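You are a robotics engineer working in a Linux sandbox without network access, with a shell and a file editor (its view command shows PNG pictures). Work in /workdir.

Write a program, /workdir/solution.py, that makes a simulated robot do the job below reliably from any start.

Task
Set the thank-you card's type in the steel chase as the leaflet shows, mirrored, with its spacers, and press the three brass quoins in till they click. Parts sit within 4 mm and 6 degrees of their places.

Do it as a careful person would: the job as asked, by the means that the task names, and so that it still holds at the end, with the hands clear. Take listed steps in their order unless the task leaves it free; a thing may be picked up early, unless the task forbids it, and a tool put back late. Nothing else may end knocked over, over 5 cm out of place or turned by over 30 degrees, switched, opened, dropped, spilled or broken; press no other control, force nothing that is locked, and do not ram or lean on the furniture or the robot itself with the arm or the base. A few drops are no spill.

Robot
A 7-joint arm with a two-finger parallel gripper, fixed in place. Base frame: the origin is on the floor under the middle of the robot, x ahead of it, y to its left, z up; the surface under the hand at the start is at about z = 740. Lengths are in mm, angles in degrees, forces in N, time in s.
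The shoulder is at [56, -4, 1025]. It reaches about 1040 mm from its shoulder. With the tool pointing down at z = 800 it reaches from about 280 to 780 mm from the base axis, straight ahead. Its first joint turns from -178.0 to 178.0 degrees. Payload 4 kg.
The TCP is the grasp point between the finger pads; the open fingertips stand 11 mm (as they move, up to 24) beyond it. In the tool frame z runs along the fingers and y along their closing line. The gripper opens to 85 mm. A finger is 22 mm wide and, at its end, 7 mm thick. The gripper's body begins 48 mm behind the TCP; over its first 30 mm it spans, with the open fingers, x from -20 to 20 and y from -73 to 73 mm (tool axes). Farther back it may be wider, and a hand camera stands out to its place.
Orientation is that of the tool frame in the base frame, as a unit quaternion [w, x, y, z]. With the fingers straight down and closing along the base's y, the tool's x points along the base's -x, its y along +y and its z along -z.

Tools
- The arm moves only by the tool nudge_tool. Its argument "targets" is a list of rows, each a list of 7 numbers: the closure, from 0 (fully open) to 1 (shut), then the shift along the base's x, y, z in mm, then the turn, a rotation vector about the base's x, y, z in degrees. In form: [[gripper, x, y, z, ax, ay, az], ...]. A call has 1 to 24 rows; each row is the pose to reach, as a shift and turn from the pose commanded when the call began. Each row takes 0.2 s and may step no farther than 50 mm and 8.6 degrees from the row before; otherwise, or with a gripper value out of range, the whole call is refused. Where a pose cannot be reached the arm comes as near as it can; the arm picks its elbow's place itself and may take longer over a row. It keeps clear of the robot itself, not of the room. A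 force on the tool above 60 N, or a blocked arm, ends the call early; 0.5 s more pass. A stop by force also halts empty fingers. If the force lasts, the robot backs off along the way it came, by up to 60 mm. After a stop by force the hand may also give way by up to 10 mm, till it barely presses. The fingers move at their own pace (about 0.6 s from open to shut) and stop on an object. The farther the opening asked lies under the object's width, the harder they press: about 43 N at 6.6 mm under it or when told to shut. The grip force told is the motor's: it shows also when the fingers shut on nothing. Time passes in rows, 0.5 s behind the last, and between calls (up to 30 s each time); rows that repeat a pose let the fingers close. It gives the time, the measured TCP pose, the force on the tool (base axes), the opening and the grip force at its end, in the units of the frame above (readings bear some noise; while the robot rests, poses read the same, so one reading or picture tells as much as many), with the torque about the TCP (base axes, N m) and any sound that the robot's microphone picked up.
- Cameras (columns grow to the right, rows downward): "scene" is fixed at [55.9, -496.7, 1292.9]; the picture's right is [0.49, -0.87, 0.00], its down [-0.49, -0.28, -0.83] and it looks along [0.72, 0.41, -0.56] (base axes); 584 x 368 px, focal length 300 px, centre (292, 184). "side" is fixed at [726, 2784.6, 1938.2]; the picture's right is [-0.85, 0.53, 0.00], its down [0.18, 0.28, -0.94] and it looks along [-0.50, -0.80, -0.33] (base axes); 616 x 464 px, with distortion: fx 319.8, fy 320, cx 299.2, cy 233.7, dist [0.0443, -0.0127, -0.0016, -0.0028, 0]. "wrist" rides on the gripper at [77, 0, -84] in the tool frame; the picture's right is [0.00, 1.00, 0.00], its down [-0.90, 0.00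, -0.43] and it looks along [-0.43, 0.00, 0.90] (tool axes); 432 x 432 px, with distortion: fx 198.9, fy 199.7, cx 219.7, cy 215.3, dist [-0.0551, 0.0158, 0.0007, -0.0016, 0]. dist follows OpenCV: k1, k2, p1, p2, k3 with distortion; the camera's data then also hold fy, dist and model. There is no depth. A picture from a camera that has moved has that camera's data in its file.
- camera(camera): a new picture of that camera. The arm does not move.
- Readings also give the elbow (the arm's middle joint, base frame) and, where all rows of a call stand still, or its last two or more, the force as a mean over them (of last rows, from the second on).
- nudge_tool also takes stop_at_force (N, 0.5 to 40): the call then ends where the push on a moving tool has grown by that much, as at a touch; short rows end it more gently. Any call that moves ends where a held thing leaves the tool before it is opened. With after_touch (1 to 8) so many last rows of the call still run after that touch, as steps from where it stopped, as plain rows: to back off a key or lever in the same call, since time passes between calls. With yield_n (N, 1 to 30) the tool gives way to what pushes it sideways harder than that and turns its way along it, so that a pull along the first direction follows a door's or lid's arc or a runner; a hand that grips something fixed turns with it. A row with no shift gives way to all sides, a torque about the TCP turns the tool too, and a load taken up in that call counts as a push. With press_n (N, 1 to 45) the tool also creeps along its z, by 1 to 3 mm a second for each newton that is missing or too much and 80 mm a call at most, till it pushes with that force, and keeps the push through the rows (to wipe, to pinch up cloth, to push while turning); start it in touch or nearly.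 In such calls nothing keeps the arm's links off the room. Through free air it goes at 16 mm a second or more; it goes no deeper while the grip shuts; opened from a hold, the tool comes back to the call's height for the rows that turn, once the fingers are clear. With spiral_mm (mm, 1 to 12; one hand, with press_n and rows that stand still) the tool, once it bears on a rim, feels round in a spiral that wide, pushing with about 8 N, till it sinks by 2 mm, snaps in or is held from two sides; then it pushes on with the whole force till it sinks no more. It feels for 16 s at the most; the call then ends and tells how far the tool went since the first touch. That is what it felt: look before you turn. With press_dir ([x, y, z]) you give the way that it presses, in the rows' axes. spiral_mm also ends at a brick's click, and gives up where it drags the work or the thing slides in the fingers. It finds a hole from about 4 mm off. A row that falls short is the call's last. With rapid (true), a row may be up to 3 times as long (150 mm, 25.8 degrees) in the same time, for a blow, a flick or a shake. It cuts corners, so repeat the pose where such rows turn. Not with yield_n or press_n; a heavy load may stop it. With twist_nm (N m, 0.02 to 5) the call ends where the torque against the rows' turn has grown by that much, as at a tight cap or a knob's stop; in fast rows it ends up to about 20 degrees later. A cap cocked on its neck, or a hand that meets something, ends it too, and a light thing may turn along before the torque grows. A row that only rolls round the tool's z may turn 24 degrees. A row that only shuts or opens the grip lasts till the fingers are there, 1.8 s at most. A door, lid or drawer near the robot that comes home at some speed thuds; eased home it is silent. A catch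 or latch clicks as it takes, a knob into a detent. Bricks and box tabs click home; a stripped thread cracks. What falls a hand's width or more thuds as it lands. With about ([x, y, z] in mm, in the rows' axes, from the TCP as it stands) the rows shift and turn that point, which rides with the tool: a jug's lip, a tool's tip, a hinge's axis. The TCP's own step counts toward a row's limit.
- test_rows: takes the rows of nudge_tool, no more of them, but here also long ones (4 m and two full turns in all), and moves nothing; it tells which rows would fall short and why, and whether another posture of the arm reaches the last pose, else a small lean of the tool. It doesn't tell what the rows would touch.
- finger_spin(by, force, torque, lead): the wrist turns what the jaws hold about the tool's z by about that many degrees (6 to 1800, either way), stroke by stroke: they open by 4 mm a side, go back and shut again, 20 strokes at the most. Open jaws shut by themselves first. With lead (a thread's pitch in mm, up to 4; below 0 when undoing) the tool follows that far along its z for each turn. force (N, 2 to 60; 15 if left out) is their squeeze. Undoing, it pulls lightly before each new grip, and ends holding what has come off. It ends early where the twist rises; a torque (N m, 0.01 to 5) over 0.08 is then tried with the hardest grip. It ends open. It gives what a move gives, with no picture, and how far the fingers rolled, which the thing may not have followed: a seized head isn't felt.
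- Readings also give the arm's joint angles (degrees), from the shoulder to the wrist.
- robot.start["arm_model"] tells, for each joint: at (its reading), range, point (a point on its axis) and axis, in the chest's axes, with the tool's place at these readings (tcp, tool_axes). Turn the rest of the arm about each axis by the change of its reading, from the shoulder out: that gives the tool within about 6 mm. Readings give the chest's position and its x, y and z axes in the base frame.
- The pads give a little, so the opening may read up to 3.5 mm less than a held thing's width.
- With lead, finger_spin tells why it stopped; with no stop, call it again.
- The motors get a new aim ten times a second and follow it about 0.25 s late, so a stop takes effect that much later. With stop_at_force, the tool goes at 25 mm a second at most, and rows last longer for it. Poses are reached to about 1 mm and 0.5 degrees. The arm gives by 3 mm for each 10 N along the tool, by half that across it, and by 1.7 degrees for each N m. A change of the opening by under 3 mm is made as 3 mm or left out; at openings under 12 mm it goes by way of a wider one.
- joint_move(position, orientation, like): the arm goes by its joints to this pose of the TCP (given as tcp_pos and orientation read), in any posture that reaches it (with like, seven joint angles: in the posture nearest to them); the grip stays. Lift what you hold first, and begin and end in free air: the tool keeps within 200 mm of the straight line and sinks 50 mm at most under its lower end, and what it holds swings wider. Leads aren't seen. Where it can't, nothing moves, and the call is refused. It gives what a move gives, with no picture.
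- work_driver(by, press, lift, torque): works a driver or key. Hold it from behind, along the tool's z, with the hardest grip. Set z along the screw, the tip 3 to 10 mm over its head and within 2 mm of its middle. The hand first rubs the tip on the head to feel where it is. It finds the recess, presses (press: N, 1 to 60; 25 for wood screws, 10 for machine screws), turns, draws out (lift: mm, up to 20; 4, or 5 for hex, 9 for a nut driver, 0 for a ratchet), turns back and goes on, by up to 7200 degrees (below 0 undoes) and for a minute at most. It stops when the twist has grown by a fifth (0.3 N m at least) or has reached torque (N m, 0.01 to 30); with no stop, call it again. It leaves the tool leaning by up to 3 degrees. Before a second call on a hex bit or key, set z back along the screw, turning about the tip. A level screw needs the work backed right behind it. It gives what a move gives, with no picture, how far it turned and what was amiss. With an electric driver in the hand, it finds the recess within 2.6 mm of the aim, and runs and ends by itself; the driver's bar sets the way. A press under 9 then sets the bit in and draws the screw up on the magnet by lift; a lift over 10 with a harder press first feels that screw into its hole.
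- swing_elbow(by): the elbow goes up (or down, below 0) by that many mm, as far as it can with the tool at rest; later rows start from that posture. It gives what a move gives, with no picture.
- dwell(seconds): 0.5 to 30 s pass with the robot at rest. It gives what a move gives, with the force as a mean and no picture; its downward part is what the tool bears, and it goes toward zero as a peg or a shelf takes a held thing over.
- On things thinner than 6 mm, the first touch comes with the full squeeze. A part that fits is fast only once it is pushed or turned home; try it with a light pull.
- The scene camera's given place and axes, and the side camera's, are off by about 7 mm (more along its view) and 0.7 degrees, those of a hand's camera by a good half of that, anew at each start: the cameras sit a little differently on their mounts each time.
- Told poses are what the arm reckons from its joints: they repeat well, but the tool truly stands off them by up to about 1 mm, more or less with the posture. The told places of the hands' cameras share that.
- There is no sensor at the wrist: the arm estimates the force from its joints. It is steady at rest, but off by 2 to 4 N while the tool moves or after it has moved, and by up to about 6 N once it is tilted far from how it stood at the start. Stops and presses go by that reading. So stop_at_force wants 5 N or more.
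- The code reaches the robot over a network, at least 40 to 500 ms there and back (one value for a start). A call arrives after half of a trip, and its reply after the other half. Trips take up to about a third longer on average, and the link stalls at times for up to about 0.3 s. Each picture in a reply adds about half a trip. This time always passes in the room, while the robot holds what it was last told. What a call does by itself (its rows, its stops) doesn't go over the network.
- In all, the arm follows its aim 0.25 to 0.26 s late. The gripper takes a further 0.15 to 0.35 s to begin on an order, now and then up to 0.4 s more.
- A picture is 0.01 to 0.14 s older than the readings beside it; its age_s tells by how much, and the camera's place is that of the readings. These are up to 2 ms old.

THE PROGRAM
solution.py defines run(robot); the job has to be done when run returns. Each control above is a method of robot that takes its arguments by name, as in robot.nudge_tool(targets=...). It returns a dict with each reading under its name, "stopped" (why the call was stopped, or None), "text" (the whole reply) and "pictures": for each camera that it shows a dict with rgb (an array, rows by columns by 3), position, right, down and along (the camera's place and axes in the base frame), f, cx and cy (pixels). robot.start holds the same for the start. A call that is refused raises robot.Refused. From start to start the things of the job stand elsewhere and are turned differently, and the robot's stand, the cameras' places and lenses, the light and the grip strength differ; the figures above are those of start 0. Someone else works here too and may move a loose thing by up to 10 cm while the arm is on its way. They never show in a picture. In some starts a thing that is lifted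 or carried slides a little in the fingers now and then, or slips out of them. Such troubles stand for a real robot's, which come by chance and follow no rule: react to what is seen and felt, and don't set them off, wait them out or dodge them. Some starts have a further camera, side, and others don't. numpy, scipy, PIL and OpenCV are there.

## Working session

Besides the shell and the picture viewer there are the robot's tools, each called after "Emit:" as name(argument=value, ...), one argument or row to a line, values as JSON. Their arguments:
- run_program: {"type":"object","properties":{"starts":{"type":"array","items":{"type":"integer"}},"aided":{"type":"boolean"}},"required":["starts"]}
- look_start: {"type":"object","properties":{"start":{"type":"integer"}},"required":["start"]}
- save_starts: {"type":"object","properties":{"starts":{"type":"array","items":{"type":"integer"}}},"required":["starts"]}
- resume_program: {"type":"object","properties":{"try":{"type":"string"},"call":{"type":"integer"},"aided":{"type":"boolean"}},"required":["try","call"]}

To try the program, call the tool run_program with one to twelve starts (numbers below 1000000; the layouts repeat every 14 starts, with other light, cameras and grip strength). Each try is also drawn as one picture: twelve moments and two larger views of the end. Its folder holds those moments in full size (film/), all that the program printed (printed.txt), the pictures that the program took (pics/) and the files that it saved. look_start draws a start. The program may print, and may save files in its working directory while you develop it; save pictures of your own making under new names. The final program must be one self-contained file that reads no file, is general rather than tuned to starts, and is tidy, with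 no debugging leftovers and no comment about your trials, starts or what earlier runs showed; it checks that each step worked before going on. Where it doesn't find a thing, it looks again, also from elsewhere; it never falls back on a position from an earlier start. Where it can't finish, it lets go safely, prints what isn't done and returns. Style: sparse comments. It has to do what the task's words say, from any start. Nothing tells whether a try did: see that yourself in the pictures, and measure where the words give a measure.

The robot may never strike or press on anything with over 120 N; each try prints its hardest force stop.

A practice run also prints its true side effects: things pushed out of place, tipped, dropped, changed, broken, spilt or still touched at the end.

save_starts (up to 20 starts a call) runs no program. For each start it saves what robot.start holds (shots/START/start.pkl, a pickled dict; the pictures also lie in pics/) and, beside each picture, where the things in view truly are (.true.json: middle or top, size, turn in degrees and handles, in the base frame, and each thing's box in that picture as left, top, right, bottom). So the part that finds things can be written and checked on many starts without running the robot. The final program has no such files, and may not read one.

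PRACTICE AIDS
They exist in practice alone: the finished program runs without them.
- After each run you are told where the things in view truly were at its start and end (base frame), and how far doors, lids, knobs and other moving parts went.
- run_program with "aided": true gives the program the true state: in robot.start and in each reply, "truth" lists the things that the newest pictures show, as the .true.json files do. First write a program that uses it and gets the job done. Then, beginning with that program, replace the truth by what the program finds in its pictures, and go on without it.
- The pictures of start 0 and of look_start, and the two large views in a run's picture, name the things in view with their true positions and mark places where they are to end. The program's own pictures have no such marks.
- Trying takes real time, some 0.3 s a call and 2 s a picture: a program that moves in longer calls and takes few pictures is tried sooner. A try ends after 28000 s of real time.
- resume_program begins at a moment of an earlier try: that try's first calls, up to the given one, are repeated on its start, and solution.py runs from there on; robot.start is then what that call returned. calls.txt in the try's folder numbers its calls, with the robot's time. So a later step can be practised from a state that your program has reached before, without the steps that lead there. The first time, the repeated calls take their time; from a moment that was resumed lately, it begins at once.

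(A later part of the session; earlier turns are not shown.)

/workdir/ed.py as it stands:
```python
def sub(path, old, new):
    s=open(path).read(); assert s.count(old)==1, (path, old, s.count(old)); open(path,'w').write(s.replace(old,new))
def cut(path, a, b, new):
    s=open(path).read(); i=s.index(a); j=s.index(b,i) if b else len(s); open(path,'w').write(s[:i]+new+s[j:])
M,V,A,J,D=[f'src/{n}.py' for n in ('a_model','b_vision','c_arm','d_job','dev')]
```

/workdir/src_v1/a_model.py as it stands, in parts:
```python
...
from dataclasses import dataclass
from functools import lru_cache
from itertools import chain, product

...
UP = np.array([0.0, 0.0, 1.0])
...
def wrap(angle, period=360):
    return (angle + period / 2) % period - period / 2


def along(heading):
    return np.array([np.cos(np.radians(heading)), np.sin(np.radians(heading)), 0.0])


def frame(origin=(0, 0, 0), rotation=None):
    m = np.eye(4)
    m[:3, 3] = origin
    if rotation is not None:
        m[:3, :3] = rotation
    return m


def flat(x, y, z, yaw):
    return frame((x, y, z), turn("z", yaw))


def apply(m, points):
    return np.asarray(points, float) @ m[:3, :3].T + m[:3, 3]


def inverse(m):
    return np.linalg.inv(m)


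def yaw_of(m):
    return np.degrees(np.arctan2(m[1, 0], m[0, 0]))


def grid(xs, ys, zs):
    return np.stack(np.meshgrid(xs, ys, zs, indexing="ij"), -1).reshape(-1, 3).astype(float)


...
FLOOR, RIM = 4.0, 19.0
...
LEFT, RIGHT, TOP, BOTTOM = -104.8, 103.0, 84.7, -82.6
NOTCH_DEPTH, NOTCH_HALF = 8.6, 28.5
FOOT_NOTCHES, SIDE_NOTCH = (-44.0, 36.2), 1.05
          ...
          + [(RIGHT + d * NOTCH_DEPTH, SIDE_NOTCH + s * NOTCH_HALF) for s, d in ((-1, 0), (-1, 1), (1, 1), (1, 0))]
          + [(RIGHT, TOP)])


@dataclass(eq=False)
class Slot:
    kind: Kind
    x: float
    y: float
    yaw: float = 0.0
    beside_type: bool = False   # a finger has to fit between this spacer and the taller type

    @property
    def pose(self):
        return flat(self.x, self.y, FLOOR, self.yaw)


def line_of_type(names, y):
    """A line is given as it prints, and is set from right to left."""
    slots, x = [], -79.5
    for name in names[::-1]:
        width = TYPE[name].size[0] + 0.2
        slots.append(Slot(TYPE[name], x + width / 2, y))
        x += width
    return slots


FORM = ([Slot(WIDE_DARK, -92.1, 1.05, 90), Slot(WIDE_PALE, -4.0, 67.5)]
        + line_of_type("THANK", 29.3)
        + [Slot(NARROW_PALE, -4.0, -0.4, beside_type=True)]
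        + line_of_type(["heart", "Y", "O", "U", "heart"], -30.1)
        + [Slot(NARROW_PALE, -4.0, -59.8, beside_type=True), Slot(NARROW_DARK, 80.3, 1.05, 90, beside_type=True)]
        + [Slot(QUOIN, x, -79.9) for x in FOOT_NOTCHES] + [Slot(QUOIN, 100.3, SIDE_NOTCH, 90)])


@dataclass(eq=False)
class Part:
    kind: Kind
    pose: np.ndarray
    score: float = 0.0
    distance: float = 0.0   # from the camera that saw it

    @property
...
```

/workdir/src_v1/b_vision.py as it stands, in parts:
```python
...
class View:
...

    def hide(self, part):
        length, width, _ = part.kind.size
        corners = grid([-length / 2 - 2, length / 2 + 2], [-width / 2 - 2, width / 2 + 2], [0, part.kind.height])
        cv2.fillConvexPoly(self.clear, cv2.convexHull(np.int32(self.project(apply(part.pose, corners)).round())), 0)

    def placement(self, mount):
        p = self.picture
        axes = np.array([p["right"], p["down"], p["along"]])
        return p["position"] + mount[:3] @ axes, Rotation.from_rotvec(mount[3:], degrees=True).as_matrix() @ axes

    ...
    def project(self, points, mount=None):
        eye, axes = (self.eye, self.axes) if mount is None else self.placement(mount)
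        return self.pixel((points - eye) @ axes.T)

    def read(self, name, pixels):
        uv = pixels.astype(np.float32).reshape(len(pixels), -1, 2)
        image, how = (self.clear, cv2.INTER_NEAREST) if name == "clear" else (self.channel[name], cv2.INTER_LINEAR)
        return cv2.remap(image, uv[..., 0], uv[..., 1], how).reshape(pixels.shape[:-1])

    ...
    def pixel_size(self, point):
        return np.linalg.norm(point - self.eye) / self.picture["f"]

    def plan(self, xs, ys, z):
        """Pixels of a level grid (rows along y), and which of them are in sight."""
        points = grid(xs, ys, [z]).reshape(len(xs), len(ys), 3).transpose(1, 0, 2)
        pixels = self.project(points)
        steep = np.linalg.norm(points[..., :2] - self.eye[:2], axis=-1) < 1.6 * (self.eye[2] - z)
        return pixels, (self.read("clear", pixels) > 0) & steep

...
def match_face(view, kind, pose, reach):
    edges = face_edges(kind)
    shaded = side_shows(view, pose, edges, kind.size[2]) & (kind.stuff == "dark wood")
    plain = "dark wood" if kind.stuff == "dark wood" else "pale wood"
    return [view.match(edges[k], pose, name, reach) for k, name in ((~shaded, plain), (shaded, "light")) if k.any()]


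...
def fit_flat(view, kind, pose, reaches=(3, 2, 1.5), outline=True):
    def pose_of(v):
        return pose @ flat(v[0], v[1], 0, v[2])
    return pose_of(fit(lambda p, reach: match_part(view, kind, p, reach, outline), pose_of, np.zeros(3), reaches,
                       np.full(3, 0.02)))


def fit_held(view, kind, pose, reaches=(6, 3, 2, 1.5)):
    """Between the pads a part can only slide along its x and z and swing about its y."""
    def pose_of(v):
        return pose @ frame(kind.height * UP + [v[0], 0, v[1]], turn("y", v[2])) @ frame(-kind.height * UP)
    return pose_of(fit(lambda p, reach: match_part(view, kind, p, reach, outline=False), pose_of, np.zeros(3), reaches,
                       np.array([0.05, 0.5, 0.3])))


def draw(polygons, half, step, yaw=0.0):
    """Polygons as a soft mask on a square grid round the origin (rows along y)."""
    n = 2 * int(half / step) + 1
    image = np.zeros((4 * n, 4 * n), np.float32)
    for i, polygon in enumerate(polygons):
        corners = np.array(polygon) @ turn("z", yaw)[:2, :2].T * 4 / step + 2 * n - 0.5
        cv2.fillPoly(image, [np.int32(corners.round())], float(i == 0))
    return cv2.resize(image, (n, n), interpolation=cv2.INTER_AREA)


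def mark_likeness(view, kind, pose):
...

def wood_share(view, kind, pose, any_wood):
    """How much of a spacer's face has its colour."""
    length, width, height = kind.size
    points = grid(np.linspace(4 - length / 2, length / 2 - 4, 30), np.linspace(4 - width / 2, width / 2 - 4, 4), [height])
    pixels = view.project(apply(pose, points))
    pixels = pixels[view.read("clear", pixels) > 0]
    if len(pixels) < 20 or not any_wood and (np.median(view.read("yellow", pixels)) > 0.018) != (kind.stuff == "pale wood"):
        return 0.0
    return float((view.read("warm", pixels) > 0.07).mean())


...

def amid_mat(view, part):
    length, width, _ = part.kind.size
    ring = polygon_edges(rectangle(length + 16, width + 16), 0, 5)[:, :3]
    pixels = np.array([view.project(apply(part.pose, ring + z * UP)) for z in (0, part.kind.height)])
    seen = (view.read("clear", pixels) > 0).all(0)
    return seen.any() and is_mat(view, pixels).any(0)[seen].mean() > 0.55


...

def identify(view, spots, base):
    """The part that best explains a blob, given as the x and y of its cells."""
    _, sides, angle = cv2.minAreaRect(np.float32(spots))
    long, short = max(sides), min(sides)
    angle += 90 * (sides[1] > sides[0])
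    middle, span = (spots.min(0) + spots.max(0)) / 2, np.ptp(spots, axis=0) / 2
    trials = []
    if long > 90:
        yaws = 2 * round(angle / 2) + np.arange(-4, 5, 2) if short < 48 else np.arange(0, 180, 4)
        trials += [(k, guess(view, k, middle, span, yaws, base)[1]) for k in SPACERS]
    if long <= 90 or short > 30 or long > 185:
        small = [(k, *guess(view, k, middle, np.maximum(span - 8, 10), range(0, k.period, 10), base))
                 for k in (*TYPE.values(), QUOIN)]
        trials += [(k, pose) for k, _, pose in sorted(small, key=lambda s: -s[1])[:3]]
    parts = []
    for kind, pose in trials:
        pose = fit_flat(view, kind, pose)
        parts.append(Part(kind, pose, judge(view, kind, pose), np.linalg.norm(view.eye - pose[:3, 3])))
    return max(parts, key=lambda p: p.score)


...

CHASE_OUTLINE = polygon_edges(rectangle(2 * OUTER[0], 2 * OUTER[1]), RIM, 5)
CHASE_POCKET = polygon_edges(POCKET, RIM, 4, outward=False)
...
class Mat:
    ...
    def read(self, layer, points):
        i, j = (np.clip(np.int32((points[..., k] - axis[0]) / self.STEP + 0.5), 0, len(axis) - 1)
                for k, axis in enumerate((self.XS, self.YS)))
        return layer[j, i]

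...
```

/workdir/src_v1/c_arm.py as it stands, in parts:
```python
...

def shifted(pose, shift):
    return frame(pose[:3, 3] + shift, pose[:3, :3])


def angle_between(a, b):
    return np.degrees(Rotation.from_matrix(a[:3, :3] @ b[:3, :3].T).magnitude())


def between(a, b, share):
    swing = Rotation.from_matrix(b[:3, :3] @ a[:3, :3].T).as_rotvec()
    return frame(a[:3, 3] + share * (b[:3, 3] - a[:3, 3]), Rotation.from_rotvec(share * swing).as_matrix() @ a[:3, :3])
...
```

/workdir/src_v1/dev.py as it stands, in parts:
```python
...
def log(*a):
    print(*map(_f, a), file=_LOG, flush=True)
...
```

```bash
cd /workdir && cat src/d_job.py
```

```text
# ---------------------------------------------------------------- the job

TABLE = 740.0
CARRY = 38.0            # how far above the table the fingertips or a carried part travel
SQUEEZE = 7.0
FINGER_GAP = 9.5
SURVEY = ((410, 12, (0, 30, 60)), (590, 22, (52,)), (640, 35, (30,)), (590, 22, (4,)), (730, 35, (-14, -40)),
          (590, 22, (-52, -26)), (410, 12, (-60, -30)))


@dataclass
class Grasp:
    part: Part          # as it will lie between the closed fingers
    pose: np.ndarray
    width: float
    opening: float
    cost: float
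    exact: bool = False   # fit for setting the part in the chase


def setting_grip(kind):
    """The width that is gripped, and the tool's pose in the part's frame: the fingertips stay above the rim."""
    width, tips = kind.size[1], 10.0 if kind.family == "type" else 4.5
    return width, hand_at(tips * UP, hand(0), fingertip(width) * UP)


class Job:
    def __init__(self, robot):
        self.arm = Arm(robot)
        self.mount, self.table = np.zeros(6), TABLE
        self.chase = self.mat = None
        self.loose, self.unexplained, self.filled = [], [], []
        self.held = None    # a Part in the tool frame
        self.held_at = None
        self.surveys = 0

    # ------------------------------------------------------------ looking

    def look(self):
        return View(self.arm.picture(), max(self.arm.width, 0), self.mount)

    def travel(self, goal):
        lowest = fingertip(0) + 10
        if self.held:
            lowest = -(self.held.corners(0) @ self.arm.aim[2, :3]).min()
        self.arm.travel(goal, self.table + CARRY + lowest)

    def camera_over(self, point, height, heading, tilt):
        return hand_at([point[0], point[1], self.table + height], hand(heading, tilt), CAMERA_AT)

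    def survey(self):
        arm, views = self.arm, []
        arm.opening = 14
        offset = (0, 9, -9)[self.surveys % 3]
        self.surveys += 1
        for radius, tilt, bearings in SURVEY:
            for bearing in np.array(bearings) + offset:
                self.travel(self.camera_over(arm.spot(radius, bearing, 0), 300, bearing, tilt))
                views.append(self.look())
        return views

    def chase_views(self, chase):
        bearing, views = self.arm.polar(chase[:3, 3])[1], []
        for roll, tilt, height in ((-110, 10, 230), (-40, 0, 180), (20, 20, 260), (110, 5, 200)):
            pose = self.camera_over(chase[:3, 3], height, bearing + roll, tilt)
            while self.arm.stretch(pose) > WRIST_REACH[1]:
                pose = shifted(pose, -10 * along(bearing))
            self.travel(pose)
            views.append(self.look())
        return views

    def touch_floor(self):
        arm = self.arm
        above = hand_at(apply(self.chase, (FLOOR + 8) * UP), hand(arm.polar(self.chase[:3, 3])[1]), fingertip(arm.opening) * UP)
        self.travel(above)
        touched = arm.move(shifted(above, -16 * UP), step=1, stop_at_force=5)
        floor = arm.pose[2, 3] - fingertip(arm.opening)
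        arm.go(shifted(above, 30 * UP))
        if not touched or abs(floor - FLOOR - self.chase[2, 3]) > 5:
            raise Setback("the chase's floor is not where it seemed")
        return floor

    def take_bearings(self):
        """Finds the chase, the camera's true place, the table's height and the loose parts."""
        survey = self.survey()
        rough = search_chase(survey, self.table)
        if rough is None:
            raise Setback("no chase in sight")
        views = self.chase_views(rough)
        self.chase, mount, share = max((calibrate(views, rough @ flat(0, 0, 0, a), self.mount) for a in (0, 180)),
                                       key=lambda result: result[2])
        log("chase", self.chase[:3, 3], yaw_of(self.chase), mount, share)  #dev
        if share < 0.85:
            raise Setback("the chase does not match")
        self.table = self.touch_floor() - FLOOR
        views += [v for v in survey if v.sees(apply(self.chase, CHASE_OUTLINE[:, :3])).mean() > 0.3]
        self.chase, self.mount, _ = calibrate(views, self.chase, mount, self.table, (3, 2, 1.5))
        log("chase", self.chase[:3, 3], yaw_of(self.chase), self.mount, self.table)  #dev
        self.take_stock_of([View(v.picture, self.arm.width, self.mount) for v in survey])

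    def take_stock_of(self, survey):
        self.mat = Mat(survey, self.table)
        self.mat.discount([Part(CHASE, self.chase)])
        self.loose, self.unexplained = [], []
        for view in survey:
            self.take_stock(view)
        log_stock(self)  #dev

    def take_stock(self, view):
        """Brings the list of loose parts up to date, and returns those that this view shows."""
        chase = Part(CHASE, self.chase)
        self.mat.add(view)
        found, unexplained = find_parts(view, self.table, lambda p: self.mat.holds(p) & (chase.gap_to(p) > 6))

        def gone(point):
            pixels = view.project(point + grid([-4, 0, 4], [-4, 0, 4], [0]))
            return np.linalg.norm(point - view.eye) < 400 and (view.read("clear", pixels) > 0).all() and is_mat(view, pixels).all()

        self.loose = [p for p in self.loose if not gone(p.at + 8 * UP)]
        for part in found:
            rivals = [p for p in self.loose if p.gap_to(part.at) < 5 or part.gap_to(p.at) < 5]
            if part.distance < 260 or all(p.score - p.distance / 2000 < part.score - part.distance / 2000 for p in rivals):
                self.loose = [p for p in self.loose if p not in rivals] + [part]
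        spots = [s for s in self.unexplained if not gone(s)] + unexplained
        self.unexplained = [s for s in spots if all(p.gap_to(s) > 14 for p in self.loose)]
        self.mat.discount(found)
        return found

    def look_at(self, point, distance=230):
        bearing = self.arm.polar(point)[1]
        poses = []
        for tilt in (15, 30, 45, 58):
            for roll in (0, -40, 40):
                rotation = hand(bearing + roll, tilt)
                poses.append(hand_at(point, rotation, CAMERA_AT + distance * (CAMERA_AXES[2] - 0.2 * CAMERA_AXES[1])))
        for pose in poses:
            if self.arm.reaches(pose) and self.room(apply(pose, hand_shape(14))) > 5:
                self.arm.opening = 14
                self.travel(pose)
                return self.take_stock(self.look())
        return []

    def find(self, kind):
        """The known parts of a kind; with none known, it looks closer at odd spots and then all round again."""
        for again in range(3):
            if again:
                self.take_stock_of(self.survey())
            for _ in range(12):
                parts = [p for p in self.loose if p.kind is kind]
                if parts:
                    return parts
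                if not self.unexplained:
                    break
                spot = max(self.unexplained, key=lambda s: self.mat.read(self.mat.to_tall, s))
                self.look_at(spot)
                self.unexplained = [s for s in self.unexplained if np.linalg.norm(s - spot) > 40]
        raise Setback(f"no {kind.name} in sight")

    def follow_chase(self, view):
        chase, share = fit_chase(view, self.chase, self.filled)
        log("follow", apply(inverse(self.chase), chase[:3, 3]), yaw_of(inverse(self.chase) @ chase), share)  #dev
        if share < 0.6:
            raise Setback("the chase has moved")
        self.chase = chase

    # ------------------------------------------------------------ planning

    def room(self, points, but=None):
        """The least horizontal gap between points and whatever stands as high as they do."""
        heights = points[:, 2] - self.table
        if heights.min() < 1:
            return -np.inf
        gaps = [self.mat.read(self.mat.to_tall, points[heights < 280]).min(initial=100)]
        for thing in (*self.loose, Part(CHASE, self.chase)):
            if thing is not but:
                gaps.append(thing.gap_to(points[heights < thing.kind.height + 2]).min(initial=100))
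        gaps += [min((spot - p)[:2] @ (spot - p)[:2] for p in points[heights < 25]) ** 0.5 - 20
                 for spot in self.unexplained if heights.min() < 25 and (but is None or but.gap_to(spot) > 30)]
        return min(gaps)

    def seats(self, slot, in_part):
        """The slot's poses, half turns included, that the hand can reach with this hold on the part."""
        poses = [slot.pose @ flat(0, 0, 0, a) for a in range(0, 360, slot.kind.period)]
        poses = [p for p in poses if self.arm.reaches(self.chase @ shifted(p, 35 * UP) @ in_part)]
        return sorted(poses, key=lambda p: abs(self.arm.roll(self.chase @ p @ in_part)))

    def exact_grasps(self, part, slot):
        width, grip = setting_grip(part.kind)
        for half_turn in (0, 180):
            in_part = flat(0, 0, 0, half_turn) @ grip
            pose, seats = part.pose @ in_part, self.seats(slot, in_part)
            if seats and self.arm.reaches(pose) and self.arm.reaches(shifted(pose, 75 * UP)):
                rolls = abs(self.arm.roll(pose)), abs(self.arm.roll(self.chase @ seats[0] @ in_part))
                for spare in (14, 8):
                    yield Grasp(part, pose, width, width + spare, max(rolls) / 20 + (14 - spare) / 2, True)

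    def rough_grasps(self, part):
        """Deep grips, tilted and askew as far parts need them; the closing fingers square the part."""
        for axis in range(0, 360, 90):
            length, width = part.kind.size[:2] if axis % 180 == 0 else part.kind.size[1::-1]
            offsets = (0, -30, 30, -55, 55) if length > 100 else (0,)
            for offset, tilt, skew in product(offsets, (0, 15, 25, 35, 43, 50, -15, -25), (0, -15, 15, -30, 30)):
                opening = width + 14 + abs(np.sin(np.radians(skew))) * (40 + width / 2)
                centre = part.pose @ flat(0, 0, 0, axis) @ flat(offset, 0, 0, skew)
                corner = [-11 * np.sign(tilt), 0, fingertip(width)]
                pose = centre @ hand_at(3 * UP, hand(0, tilt), corner)
                if opening <= OPEN and self.arm.reaches(pose):
                    squared = centre @ flat(-offset, 0, 0, -axis)
                    cost = 20 + abs(tilt) / 3 + abs(offset) / 7 + abs(skew) * length / 200 + abs(self.arm.roll(pose)) / 15
                    yield Grasp(Part(part.kind, squared), pose, width, opening, cost)

    def best_grasp(self, parts, slot):
        options = [(g, p) for p in parts for g in chain(self.exact_grasps(p, slot), self.rough_grasps(p))]
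        for grasp, _ in options:
            grasp.cost += np.linalg.norm(grasp.pose[:3, 3] - self.arm.aim[:3, 3]) / 100 + angle_between(grasp.pose, self.arm.aim) / 60
        best, best_cost = (None, parts[0]), 150
        for grasp, part in sorted(options, key=lambda option: option[0].cost):
            if grasp.cost >= best_cost:
                break
            room = self.room(apply(grasp.pose, hand_shape(round(grasp.opening))), but=part)
            cost = grasp.cost + 2 * max(0, 6 - room) + 12 * max(0, 1.5 - room)
            if cost < best_cost:
                best, best_cost = (grasp, part), cost
        return best

    def free_spot(self, slot):
        """The tool's pose for laying the held part down where it can be taken again for its slot."""
        arm, kind = self.arm, self.held.kind
        now = arm.pose @ self.held.pose
        outline = polygon_edges(rectangle(*kind.size[:2]), 5, 10)[:, :3]
        options = []
        for radius, bearing, roll in product(range(380, 700, 30), range(-66, 67, 4), range(-120, 121, 40)):
            yaw = yaw_of(now) - yaw_of(arm.pose) + bearing + roll
            pose = flat(*arm.spot(radius, bearing, self.table), yaw)
            tool = pose @ inverse(self.held.pose)
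            if arm.reaches(tool) and arm.stretch(tool) > 420:
                cost = np.linalg.norm(pose[:3, 3] - now[:3, 3]) / 30 + abs(roll - arm.roll(arm.pose)) / 10
                options.append((cost, pose, tool))
        best, best_cost = None, np.inf
        for cost, pose, tool in sorted(options, key=lambda option: option[0]):
            if cost >= best_cost:
                break
            room = self.room(apply(pose, outline))
            grasps = [g for g in self.exact_grasps(Part(kind, pose), slot)] if room > 12 else []
            if grasps:
                room = min(room, 15 + self.room(apply(tool, hand_shape(round(arm.width + 14)))))
                cost += min(g.cost for g in grasps) + 3 * max(0, 32 - room)
                if cost < best_cost:
                    best, best_cost = tool, cost
        if best is None:
            raise Setback("no free spot on the mat")
        return best

    # ------------------------------------------------------------ fetching

    def sight(self, slot):
        """Brings the hand before a part for the slot, and plans the grasp from a picture taken there."""
        arm, chosen = self.arm, None
        for _ in range(6):
            grasp, part = self.best_grasp([chosen] if chosen else self.find(slot.kind), slot)
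            log_grasp(self, grasp, part)  #dev
            if grasp is None:
                self.rake(part)
                chosen = None
                continue
            before = grasp.pose @ frame(-75 * UP)
            if chosen and np.linalg.norm(before[:3, 3] - arm.aim[:3, 3]) < 12 and angle_between(before, arm.aim) < 8:
                return grasp, part
            arm.opening = grasp.opening
            self.travel(before)
            view = self.look()
            self.take_stock(view)
            self.loose = [p for p in self.loose if p.gap_to(part.at) > 0]
            pose = fit_flat(view, part.kind, part.pose, (7, 4, 2, 1.5))
            seen, support = outline_support(view, part.kind, pose)
            log("track", apply(inverse(part.pose), pose[:3, 3]), seen, support, judge(view, part.kind, pose))  #dev
            chosen = Part(part.kind, pose, 1.0) if seen > 0.5 and support > 0.7 else None
            if chosen:
                self.loose.append(chosen)
            else:
                self.unexplained.append(part.at + 15 * UP)
        raise Setback(f"no hold on the {slot.kind.name}")

    def pick(self, slot):
        arm = self.arm
        grasp, part = self.sight(slot)
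        tips = apply(grasp.pose, grid([-11, 11], [0], [fingertip(grasp.width)]))[:, 2].min()
        arm.opening = grasp.opening
        arm.settle(shifted(grasp.pose, (self.table + 27 - tips) * UP))
        self.loose.remove(part)
        self.unexplained.append(part.at + 15 * UP)
        arm.go(grasp.pose, step=4, stop_at_force=7)
        if arm.pose[2, 3] > grasp.pose[2, 3] + 2.2:
            raise Setback("a finger came down on something")
        arm.grip(grasp.width - SQUEEZE)
        view = self.look()
        pose = fit_flat(view, part.kind, grasp.part.pose, (3, 2, 1.5) if grasp.exact else (12, 6, 3, 2), outline=False)
        score = judge(view, part.kind, pose, outline=False)
        log("   support", outline_support(view, part.kind, pose))  #dev
        if part.kind is QUOIN: score = 1  #dev
        log("gripped", apply(inverse(grasp.part.pose), pose[:3, 3]), yaw_of(inverse(grasp.part.pose) @ pose), score)  #dev
        if abs(arm.width - grasp.width + 1) > 3.5 or score < 0.55:
            raise Setback(f"the fingers missed the {slot.kind.name}")
        self.held = Part(part.kind, inverse(arm.pose) @ pose)
        log("in hand", self.held.at, Rotation.from_matrix(self.held.pose[:3, :3] @ hand(0)).as_rotvec(degrees=True))  #dev
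        self.held_at = self.held_pixels(view)[0]
        arm.go(shifted(arm.aim, CARRY * UP), step=15)
        self.check_grip(grasp.width)
        self.unexplained.pop()
        return grasp

    def held_pixels(self, view):
        """Where the held part's corners show, and how well it matches."""
        kind = self.held.kind
        part = Part(kind, fit_held(view, kind, self.arm.pose @ self.held.pose))
        return view.project(part.corners(kind.size[2])), judge(view, kind, part.pose, outline=False)

    def check_grip(self, width):
        if self.arm.width < width - 5:
            raise Setback(f"the {self.held.kind.name} slipped out")

    def lay_aside(self, slot):
        arm = self.arm
        tool = self.free_spot(slot)
        self.travel(shifted(tool, CARRY * UP))
        arm.move(shifted(tool, -1.5 * UP), step=4, stop_at_force=6)
        part = arm.pose @ self.held.pose
        self.loose.append(Part(self.held.kind, flat(part[0, 3], part[1, 3], self.table, yaw_of(part)), 0.8, 300))
        self.release(14)

    def release(self, spare):
        arm = self.arm
        arm.grip(arm.width + spare)
        self.held = None
        arm.go(shifted(arm.aim, 30 * UP), step=10)

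    def rake(self, part):
        """Draws a part that no grasp reaches nearer, with the fingertips behind it."""
        arm, options = self.arm, []
        length = part.kind.size[0]
        bearing = arm.polar(part.at)[1]
        for offset, swerve, tilt in product((0,) if length < 100 else (-55, 55), (0, -20, 20), (25, 35, 45, 52)):
            point = apply(part.pose, [offset, 0, 4])
            while part.gap_to(point) < 12 + 15 * np.tan(np.radians(tilt)):
                point += along(bearing + swerve)
            pose = hand_at(point, hand(bearing + swerve, tilt), [-11, 0, fingertip(14)])
            if arm.reaches(pose):
                room = self.room(apply(pose, hand_shape(14)), but=part)
                options.append((tilt + abs(swerve) / 2 - 4 * min(room, 10), room, pose))
        if not options or min(options, key=lambda option: option[0])[1] < -10:
            raise Setback(f"the {part.kind.name} is out of reach")
        pose = min(options, key=lambda option: option[0])[2]
        arm.opening = 14
        self.travel(shifted(pose, CARRY * UP))
        self.loose.remove(part)
        self.unexplained.append(part.at + 15 * UP)
        arm.go(pose, step=5, stop_at_force=9)
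        arm.move(shifted(pose, -110 * along(yaw_of(pose))), step=5, stop_at_force=12)
        arm.go(shifted(arm.aim, 5 * along(yaw_of(pose))), shifted(arm.aim, CARRY * UP), step=15)
        self.look_at(part.at - 40 * along(bearing))

    # ------------------------------------------------------------ setting

    def tool_for(self, pose):
        """The tool's pose that brings the held part to a pose in the chase, as far as the fingertips clear the rim."""
        tool = self.chase @ pose @ inverse(self.held.pose)
        tips = apply(tool, grid([-11, 11], [0], [fingertip(self.arm.width)]))[:, 2].min()
        return shifted(tool, max(0, self.table + RIM + 1.2 - tips) * UP)

    def hover(self, seat):
        """Checks the chase and the hold on the part just above its place. Tells whether the hold is still good."""
        arm, kind = self.arm, self.held.kind
        width = arm.width
        self.travel(self.tool_for(shifted(seat, (CARRY - FLOOR) * UP)))
        self.check_grip(width)
        view = self.look()
        pixels, score = self.held_pixels(view)
        drift = np.linalg.norm(pixels - self.held_at, axis=1).max()
        log("held", kind.name, drift, score)  #dev
        view.hide(Part(kind, arm.pose @ self.held.pose))
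        self.follow_chase(view)
        return True

    def lower(self, *poses):
        self.arm.go(*[self.tool_for(p) for p in poses], step=3, stop_at_force=9)

    def set_type(self, seat):
        entry = shifted(seat, [3, -3, 0.5])
        self.arm.settle(self.tool_for(shifted(entry, 25 * UP)))
        self.lower(entry)
        self.arm.go(self.tool_for(shifted(seat, [-1.2, 1.2, 0.5])), step=2)
        log_tool(self, seat)  #dev
        self.arm.go(self.tool_for(shifted(seat, [-0.2, 0.2, 0.3])))
        self.release(6)

    def set_spacer(self, slot, seat):
        upright = slot.yaw == 90
        outward = np.array([1.0, 0, 0]) if upright else np.array([0, -1.0, 0])
        entry = shifted(seat, (FINGER_GAP if slot.beside_type else 4) * outward)
        if upright:
            # It is nearly as long as the chase: one end goes in first and finds the wall.
            end = np.array([entry[0, 3], slot.y + slot.kind.size[0] / 2, FLOOR])

            def tipped(forward, height, angle):
                return frame(end + [0, forward, height], turn("x", -angle)) @ frame(-end) @ entry

            self.arm.settle(self.tool_for(tipped(-3, 20, 3)))
            self.lower(tipped(-3, 11.5, 3))
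            self.arm.go(self.tool_for(tipped(1.6, 11.5, 3)), step=2)
            log_tool(self, seat)  #dev
            self.lower(tipped(1.3, 11.5, 0), tipped(0.3, 9, 0), entry)
        else:
            self.arm.settle(self.tool_for(shifted(entry, [3, 0, 20])))
            self.lower(shifted(entry, [3, 0, 0]))
            self.arm.go(self.tool_for(shifted(entry, [-1, 0, 0])), step=2)
        log_tool(self, seat)  #dev
        if not slot.beside_type:
            self.arm.go(self.tool_for(shifted(seat, -1.2 * outward - [0 if upright else 0.8, 0, 0])), step=2)
            log_tool(self, seat)  #dev
            self.arm.go(self.tool_for(seat))
        self.release(4.5)
        if slot.beside_type:
            self.push_home(slot, FINGER_GAP)

    def push_home(self, slot, gap):
        """Pushes a spacer towards the type with one fingertip, which comes down in line with a notch."""
        arm = self.arm
        upright = slot.yaw == 90
        outward = np.array([1.0, 0, 0]) if upright else np.array([0, -1.0, 0])
        heading = yaw_of(self.chase) + slot.yaw
        side = 1 if abs(wrap(heading - arm.polar(self.chase[:3, 3])[1])) < 90 else -1
        rotation = hand(heading + 90 - 90 * side, lean=10 * side)
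        arm.opening = OPEN
        for x, y in [(slot.x, SIDE_NOTCH)] if upright else [(x, slot.y) for x in FOOT_NOTCHES]:
            face = np.array([x, y, RIM - 3.5]) + slot.kind.size[1] / 2 * outward

            def tip_at(away, height=0.0):
                point = apply(self.chase, face + away * outward + height * UP)
                return hand_at(point, rotation, [0, side * OPEN / 2, fingertip(OPEN)])

            self.travel(tip_at(gap + 2.5, 30))
            arm.settle(tip_at(gap + 2.5, 8))
            arm.go(tip_at(gap + 2.5), step=2, stop_at_force=9)
            arm.go(tip_at(-4.5), tip_at(-4.5), step=3)
            left = (apply(inverse(self.chase) @ arm.pose, [0, side * OPEN / 2, fingertip(OPEN)]) - face) @ outward
            log("pushed", left, arm.state["wrist_force"])  #dev
            arm.go(tip_at(2), tip_at(2, 15), step=5)

    def set_quoin(self, seat):
        arm = self.arm
        arm.settle(self.tool_for(shifted(seat, 22 * UP)))
        arm.clicked = False
        arm.move(self.tool_for(seat), step=2, stop_at_force=9)
        log_tool(self, seat)  #dev
        self.release(5)
        self.look()
        arm.opening = 0
        knob = apply(self.chase @ seat, 23 * UP)
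        rot = hand(yaw_of(arm.aim))
        arm.go(hand_at(knob + 18 * UP, rot, fingertip(0) * UP))
        arm.run([arm.aim] * 3)
        for h in (12, 9, 7, 6, 5, 4, 3, 2, 1, 0, -1, -2, -3, -4, -5, -6, -7, -8, -10, -12):
            goal = hand_at(knob + h * UP, rot, fingertip(0) * UP)
            arm.run([goal] * 3)
            log("press", h, arm.pose[2, 3] - fingertip(0) - knob[2], arm.state["wrist_force"], arm.clicked)
            if abs(arm.state["wrist_force"][2]) > 40: break
        arm.go(hand_at(knob + 30 * UP, rot, fingertip(0) * UP), step=10)

    def inspect(self, slots):
        arm = self.arm
        middle = self.chase @ frame(np.mean([s.pose[:3, 3] for s in slots], 0))
        self.travel(hand_at(middle[:3, 3], hand(yaw_of(arm.aim)), [20, 0, 120]))
        view = self.look()
        self.follow_chase(view)
        for slot in slots:
            pose = fit_flat(view, slot.kind, self.chase @ slot.pose, outline=False)
            error = inverse(self.chase @ slot.pose) @ pose
            log("inspect", slot.kind.name, error[:2, 3], yaw_of(error), judge(view, slot.kind, pose, outline=False))  #dev

    def fill(self, slot):
        for _ in range(4):
            grasp = self.pick(slot)
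            seats = self.seats(slot, inverse(self.held.pose))
            if grasp.exact and seats and self.hover(seats[0]):
                break
            self.lay_aside(slot)
        else:
            raise Setback(f"no steady hold on the {slot.kind.name}")
        if slot.kind.family == "type":
            self.set_type(seats[0])
        elif slot.kind.family == "spacer":
            self.set_spacer(slot, seats[0])
        else:
            self.set_quoin(seats[0])
        self.filled.append(slot)
        self.inspect([slot])

    def recover(self, slot):
        """Frees the hand after a setback."""
        arm = self.arm
        if self.held and arm.width > arm.opening + 3:
            arm.move(shifted(arm.aim, 20 * UP), step=10)
            self.lay_aside(slot)
            return
        self.held = None
        if arm.width > arm.opening + 3:
            arm.grip(arm.width + 10)
        arm.move(shifted(arm.aim, 40 * UP), step=10)

    def work(self):
        if not restore(self):  #dev
          self.arm.unwind(frame(self.arm.spot(390, 0, self.table + 260), hand(0, 10)))
          self.take_bearings()
        for slot in FORM[len(self.filled):]:
            checkpoint(self)  #dev
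            log("=====", slot.kind.name)  #dev
            for attempt in range(3):
                try:
                    self.fill(slot)
                    break
                except Setback as setback:
                    log("SETBACK", setback)  #dev
                    print("setback", slot.kind.name, setback)  #dev
                    if attempt == 2:
                        raise
                    self.recover(slot)
        self.inspect(FORM)


def run(robot):
    job = Job(robot)
    try:
        job.work()
    except Setback as setback:
        print("Not done:", setback)
        log("setback", setback)  #dev
```

```bash
cd /workdir && cat > /tmp/e1.py <<'EOF'
from ed import *
sub(M, "from functools import lru_cache\n", "from functools import cached_property, lru_cache\n")
sub(M, '''def grid(xs, ys, zs):''', '''def shifted(pose, shift):
    return frame(pose[:3, 3] + shift, pose[:3, :3])


def distance(a, b):
    """How far apart two points are, seen from above."""
    return float(np.hypot(*(a[:2] - b[:2])))


def grid(xs, ys, zs):''')
sub(A, '''def shifted(pose, shift):
    return frame(pose[:3, 3] + shift, pose[:3, :3])


''', '')
cut(M, "@dataclass(eq=False)\nclass Slot:", "def line_of_type", '''HOLLOWS = ([(LEFT, RIGHT, BOTTOM, TOP), (0, RIGHT + NOTCH_DEPTH, SIDE_NOTCH - NOTCH_HALF, SIDE_NOTCH + NOTCH_HALF)]
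           + [(x - NOTCH_HALF, x + NOTCH_HALF, BOTTOM - NOTCH_DEPTH, 0) for x in FOOT_NOTCHES])


def gap_to_box(points, half):
    """Horizontal distance from a rectangle round the origin, below 0 inside."""
    q = np.abs(points[..., :2]) - half
    return np.linalg.norm(np.maximum(q, 0), axis=-1) + np.minimum(q.max(-1), 0)


def depth_in_pocket(points):
    """How far points in the chase's frame lie inside its walls."""
    return np.max([-gap_to_box(points[..., :2] - [(a + b) / 2, (c + d) / 2], [(b - a) / 2, (d - c) / 2])
                   for a, b, c, d in HOLLOWS], 0)


@dataclass(eq=False)
class Slot:
    kind: Kind
    x: float
    y: float
    yaw: float = 0.0
    beside_type: bool = False   # a finger has to fit between this spacer and the taller type

    @property
    def pose(self):
        return flat(self.x, self.y, FLOOR, self.yaw)

    @property
    def outward(self):
        """From the type towards the quoins, across this part."""
        return along(self.yaw - 90)

    def error(self, pose):
        """A pose in the chase as a shift and a turn from this place."""
        return pose[:3, 3] - self.pose[:3, 3], wrap(yaw_of(pose) - self.yaw, self.kind.period)


''')
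cut(M, "@dataclass(eq=False)\nclass Part:", None, '''@dataclass(eq=False)
class Part:
    kind: Kind
    pose: np.ndarray
    score: float = 0.0
    distance: float = 0.0   # from the camera that saw it

    @cached_property
    def corners(self):
        length, width, height = self.kind.size
        return apply(self.pose, grid([-length / 2, length / 2], [-width / 2, width / 2], [0, height]))

    @cached_property
    def at(self):
        return self.corners.mean(0)

    @property
    def tilt(self):
        return np.degrees(np.arccos(np.clip(self.pose[2, 2], -1, 1)))

    @property
    def top(self):
        return max(self.corners[:, 2].max(), apply(self.pose, self.kind.height * UP)[2])

    @cached_property
    def box(self):
        """The part as it lies, on whichever face: a level frame under its middle, and its extents there."""
        x, y, _ = self.pose[:3, int(abs(self.pose[2, 0]) > 0.7)]
        base = flat(*self.at[:2], self.corners[:, 2].min(), np.degrees(np.arctan2(y, x)))
        return base, np.ptp(apply(inverse(base), self.corners), axis=0)

    def gap_to(self, points):
        base, size = self.box
        return gap_to_box((points - base[:3, 3]) @ base[:3, :3], size[:2] / 2)

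    def moved(self, by):
        return Part(self.kind, by @ self.pose, self.score, self.distance)
''')
sub(M, "          + [(RIGHT, TOP)])\n\n\nHOLLOWS", "          + [(RIGHT, TOP)])\nHOLLOWS")
EOF
PYTHONPATH=. python3 /tmp/e1.py && ls runs | tail -20 && ls runs/016_start14 | head -40 && ls runs/016_start14/pics | wc -l
```

```text
009_start0
010_start0
011_start0
012_start3
012_start5
013_start0
013_start11
013_start14
013_start28
013_start3
013_start5
014_start14
014_start5
015_start14
015_start5
016_start14
016_start3
016_start5
017_start14
018_start14
calls.txt
ck0.pkl
ck1.pkl
ck10.pkl
ck11.pkl
ck12.pkl
ck13.pkl
ck14.pkl
ck15.pkl
ck2.pkl
ck3.pkl
ck4.pkl
ck5.pkl
ck6.pkl
ck7.pkl
ck8.pkl
ck9.pkl
dev.txt
film
film.png
mat1.png
pics
printed.txt
solution.py
170
```

View /workdir/start0/pics/000_scene.png

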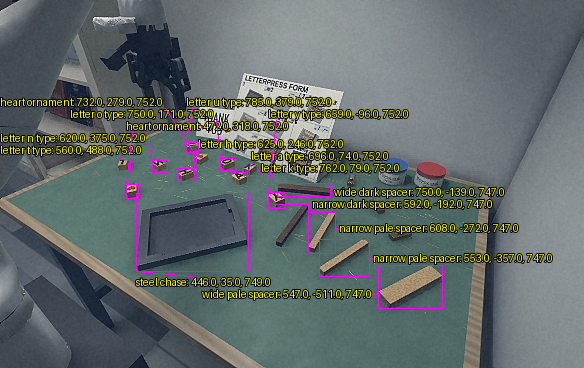

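```bash
cd /workdir && cat > /tmp/e2.py <<'EOF'
from ed import *
sub(M, '''def distance(a, b):
    """How far apart two points are, seen from above."""''', '''def apart(a, b):
    """The distance of two points, seen from above."""''')
cut(V, "def fit_held(", "def draw(", "")
cut(V, "    def hide(self, part):", "    def placement(", '''    def hide(self, part):
        length, width, _ = part.kind.size
        corners = grid([-length / 2 - 2, length / 2 + 2], [-width / 2 - 2, width / 2 + 2], [-3, part.kind.height])
        cv2.fillConvexPoly(self.clear, cv2.convexHull(np.int32(self.project(apply(part.pose, corners)).round())), 0)

''')
cut(V, "def wood_share(", "def amid_mat(", '''def wood_share(view, kind, pose):
    """How much of a spacer's face has its colour. In shadow, pale wood comes close to dark."""
    length, width, height = kind.size
    points = grid(np.linspace(4 - length / 2, length / 2 - 4, 30), np.linspace(4 - width / 2, width / 2 - 4, 4), [height])
    pixels = view.project(apply(pose, points))
    pixels = pixels[view.read("clear", pixels) > 0]
    if len(pixels) < 20:
        return 0.0
    yellow = np.median(view.read("yellow", pixels))
    fits = np.interp(yellow, [0, 0.018], [0, 1]) if kind.stuff == "pale wood" else np.interp(yellow, [0.018, 0.035], [1, 0])
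    return float(fits * (view.read("warm", pixels) > 0.07).mean())


def outline_support(view, kind, pose):
    """The share of the face's outline that is in sight, and how much of that shows as an edge; the ends count extra."""
    matches = match_face(view, kind, pose, 2)
    tolerance = max(1.0, 0.9 / view.pixel_size(pose[:3, 3]))
    hits, seen, x = (np.concatenate(c) for c in zip(*[(m.hits(tolerance), m.seen, m.points[:, 0]) for m in matches]))
    support = hits.sum() / max(1, seen.sum())
    if kind.family == "spacer":
        ends = [seen & (side * x > kind.size[0] / 2 - 0.1) for side in (-1, 1)]
        ends = [hits[end].mean() for end in ends if end.sum() > 2]
        support = 0.65 * support + 0.35 * (np.mean(ends) if ends else 0)
    return seen.mean(), support


def judge(view, kind, pose):
    """From 0 to 1: how well the picture bears out this part lying free at this pose."""
    seen, support = outline_support(view, kind, pose)
    if seen < 0.7:
        return 0.0
    if kind.marks:
        return mark_likeness(view, kind, pose) * min(1.0, 0.4 + 0.75 * support)
    return wood_share(view, kind, pose) * support


def refit(view, part, reaches=(7, 4, 2, 1.5)):
    """A known part as this view shows it, or None if it is not about where it was. Glare may hide its colour."""
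    kind = part.kind
    poses = [fit_flat(view, kind, part.pose @ flat(0, 0, 0, a), reaches) for a in range(0, kind.period, 180)]
    likeness, pose = max(((mark_likeness(view, kind, p) if kind.family == "type" else 1, p) for p in poses),
                         key=lambda trial: trial[0])
    seen, support = outline_support(view, kind, pose)
    log("   refit", kind.name, apply(inverse(part.pose), pose[:3, 3])[:2], yaw_of(inverse(part.pose) @ pose), seen, support, likeness)  #dev
    return Part(kind, pose, 1.0) if seen > 0.5 and support > 0.7 and likeness > 0.55 else None


''')
sub(V, '''def identify(view, spots, base):
    """The part that best explains a blob, given as the x and y of its cells."""
''', '''def sighted(view, kind, pose):
    pose = fit_flat(view, kind, pose)
    return Part(kind, pose, judge(view, kind, pose), np.linalg.norm(view.eye - pose[:3, 3]))


def identify(view, spots, base):
    """The part that best explains a blob, given as the x and y of its cells."""
''')
cut(V, "    parts = []\n    for kind, pose in trials:", "CHASE_OUTLINE =", '''    return max((sighted(view, kind, pose) for kind, pose in trials), key=lambda p: p.score)


def find_parts(view, base, allowed, known, on_mat=True):
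    """The upright parts that a view shows at one height, and the middles of the blobs that it leaves unexplained."""
    step = 2.0
    reach = 1.6 * (view.eye[2] - base)
    xs, ys = (np.arange(c - reach, c + reach, step) for c in view.eye[:2])
    pixels, seen = view.plan(xs, ys, base + 15)
    cells = np.stack([*np.meshgrid(xs, ys), np.full(seen.shape, base + 15)], -1)
    mask = np.uint8(seen & (view.read("red", pixels) > 0.055 if on_mat else view.read("warm", pixels) > 0.07))
    disc = cv2.getStructuringElement(cv2.MORPH_ELLIPSE, (5, 5))
    mask = cv2.morphologyEx(cv2.morphologyEx(mask, cv2.MORPH_OPEN, np.ones((2, 2), np.uint8)), cv2.MORPH_CLOSE, disc)
    behind = view.eye + (cells - view.eye) * (view.eye[2] - base) / (view.eye[2] - base - 15)
    mask[mask > 0] = allowed(cells[mask > 0]) & allowed(behind[mask > 0])
    parts, unexplained = [], []
    for _ in range(3):
        mask = cv2.morphologyEx(mask, cv2.MORPH_OPEN, disc)
        count, labels = cv2.connectedComponents(mask)
        for label in range(1, count):
            blob = labels == label
            spots = cells[blob]
            mask[blob] = 0
            if not 400 < len(spots) * step ** 2 < 20000:
                continue
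            again = [sighted(view, p.kind, p.pose) for p in known if p.score > 0.85 and p.gap_to(spots.mean(0)) < 0]
            part = again[0] if again and again[0].score > 0.85 else identify(view, spots[:, :2], base)
            if part.score > 0.77 and (not on_mat or amid_mat(view, part)) and all(p.gap_to(part.at) > 3 for p in parts):
                parts.append(part)
                mask[blob] = part.gap_to(spots) > 6
            elif not parts or min(p.gap_to(spots.mean(0)) for p in parts) > 15:
                unexplained.append(spots.mean(0))
    return parts, unexplained


''')
EOF
PYTHONPATH=. python3 /tmp/e2.py && grep -h "track\|gripped\|support\|inspect\|follow" runs/016_start14/dev.txt | cut -c1-110 | head -90
```

```text
gripped [-0.35 0.86 0] 0.11 0.77
follow [0.34 -0.31 0] 0.05 1
follow [-0.32 0.2 0] 0 1
inspect wide dark spacer [0.11 0.09] -0.1 1
gripped [0.4 0.93 0] 0.02 1
follow [0.11 0.02 0] 0.04 0.98
follow [-0.1 -0.12 0] -0.11 0.99
inspect wide pale spacer [-0.02 -0.4] 0.41 1
gripped [-0.2 -0.01 0] 0.48 0.93
follow [-0.35 -0.19 0] -0.09 0.98
follow [0.45 0.34 0] 0.06 1
inspect K [0.27 -1.02] 0.51 0.96
gripped [-0.03 0.81 0] -0.92 0.75
follow [0.03 -0.28 0] -0.04 1
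follow [-0.27 0.4 0] 0.03 0.99
inspect N [0.55 -0.53] -0.01 0.95
gripped [-0.45 -0.7 0] 0.08 0.82
follow [0.25 -0.29 0] 0.09 0.99
follow [-0.19 0.14 0] -0.04 0.99
inspect A [0.18 -0.75] -0.25 0.97
gripped [-1.14 -0.04 0] 0.58 0.82
follow [-0.06 -0.04 0] 0.01 0.99
follow [0.22 0.15 0] -0.07 0.99
inspect H [0.42 -0.05] -0.7 0.96
gripped [-0.41 -0.61 0] 0.71 0.91
follow [0.08 0.01 0] 0.03 1
follow [-0.07 0.05 0] -0.02 0.99
inspect T [0.06 -1.13] -1.57 0.98
gripped [-0.44 -0.81 0] 0.09 0.92
follow [-0.05 -0.51 0] 0.09 0.99
follow [0.15 0.22 0] -0.01 0.99
inspect narrow pale spacer [-0.13 0.85] 0.08 0.74
gripped [-0.01 1.23 0] 0.65 0.72
follow [-0 0.16 0] -0.07 0.78
follow [-0.05 -0.13 0] 0.02 1
inspect heart [0.57 0.29] -1.26 0.98
gripped [0.27 0.67 0] 0.16 0.8
gripped [-0.1 0.76 0] 0.23 0.85
follow [0.12 0.37 0] 0.06 1
follow [-0.24 -0.34 0] -0.05 1
inspect U [0.35 0.2] 0.13 0.99
gripped [-0.42 -0.53 0] 0.07 0.82
gripped [-0.47 -0.27 0] -0.61 0.82
follow [0.13 -0.03 0] 0.03 1
follow [-0.29 -0.02 0] -0.01 1
inspect O [0.11 0.55] 0.29 0.96
gripped [0.02 -0.59 0] -0.2 0.82
follow [-0.05 0.06 0] -0.07 1
follow [0.07 0.1 0] 0.04 1
inspect Y [-0.28 0.5] -0.08 0.99
gripped [-0.01 0.61 0] -0.04 0.59
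gripped [-0.4 -0.26 0] -0.97 0.7
follow [0.02 0.09 0] 0.04 0.99
follow [0.01 -0.09 0] 0 0.99
inspect heart [0.43 0.59] -0.27 0.92
gripped [0.01 -0.33 0] -0.02 0.99
follow [0.14 -0.04 0] -0.01 0.99
follow [-0.15 0.12 0] 0.01 1
inspect narrow pale spacer [0.18 0.75] 0.42 0.75
gripped [-0.21 0.57 0] -0.15 0.84
follow [0.27 -0.45 0] 0.04 0.98
follow [-0.11 0.24 0] -0.03 0.98
inspect narrow dark spacer [0.48 0.95] -0.08 0.75
```

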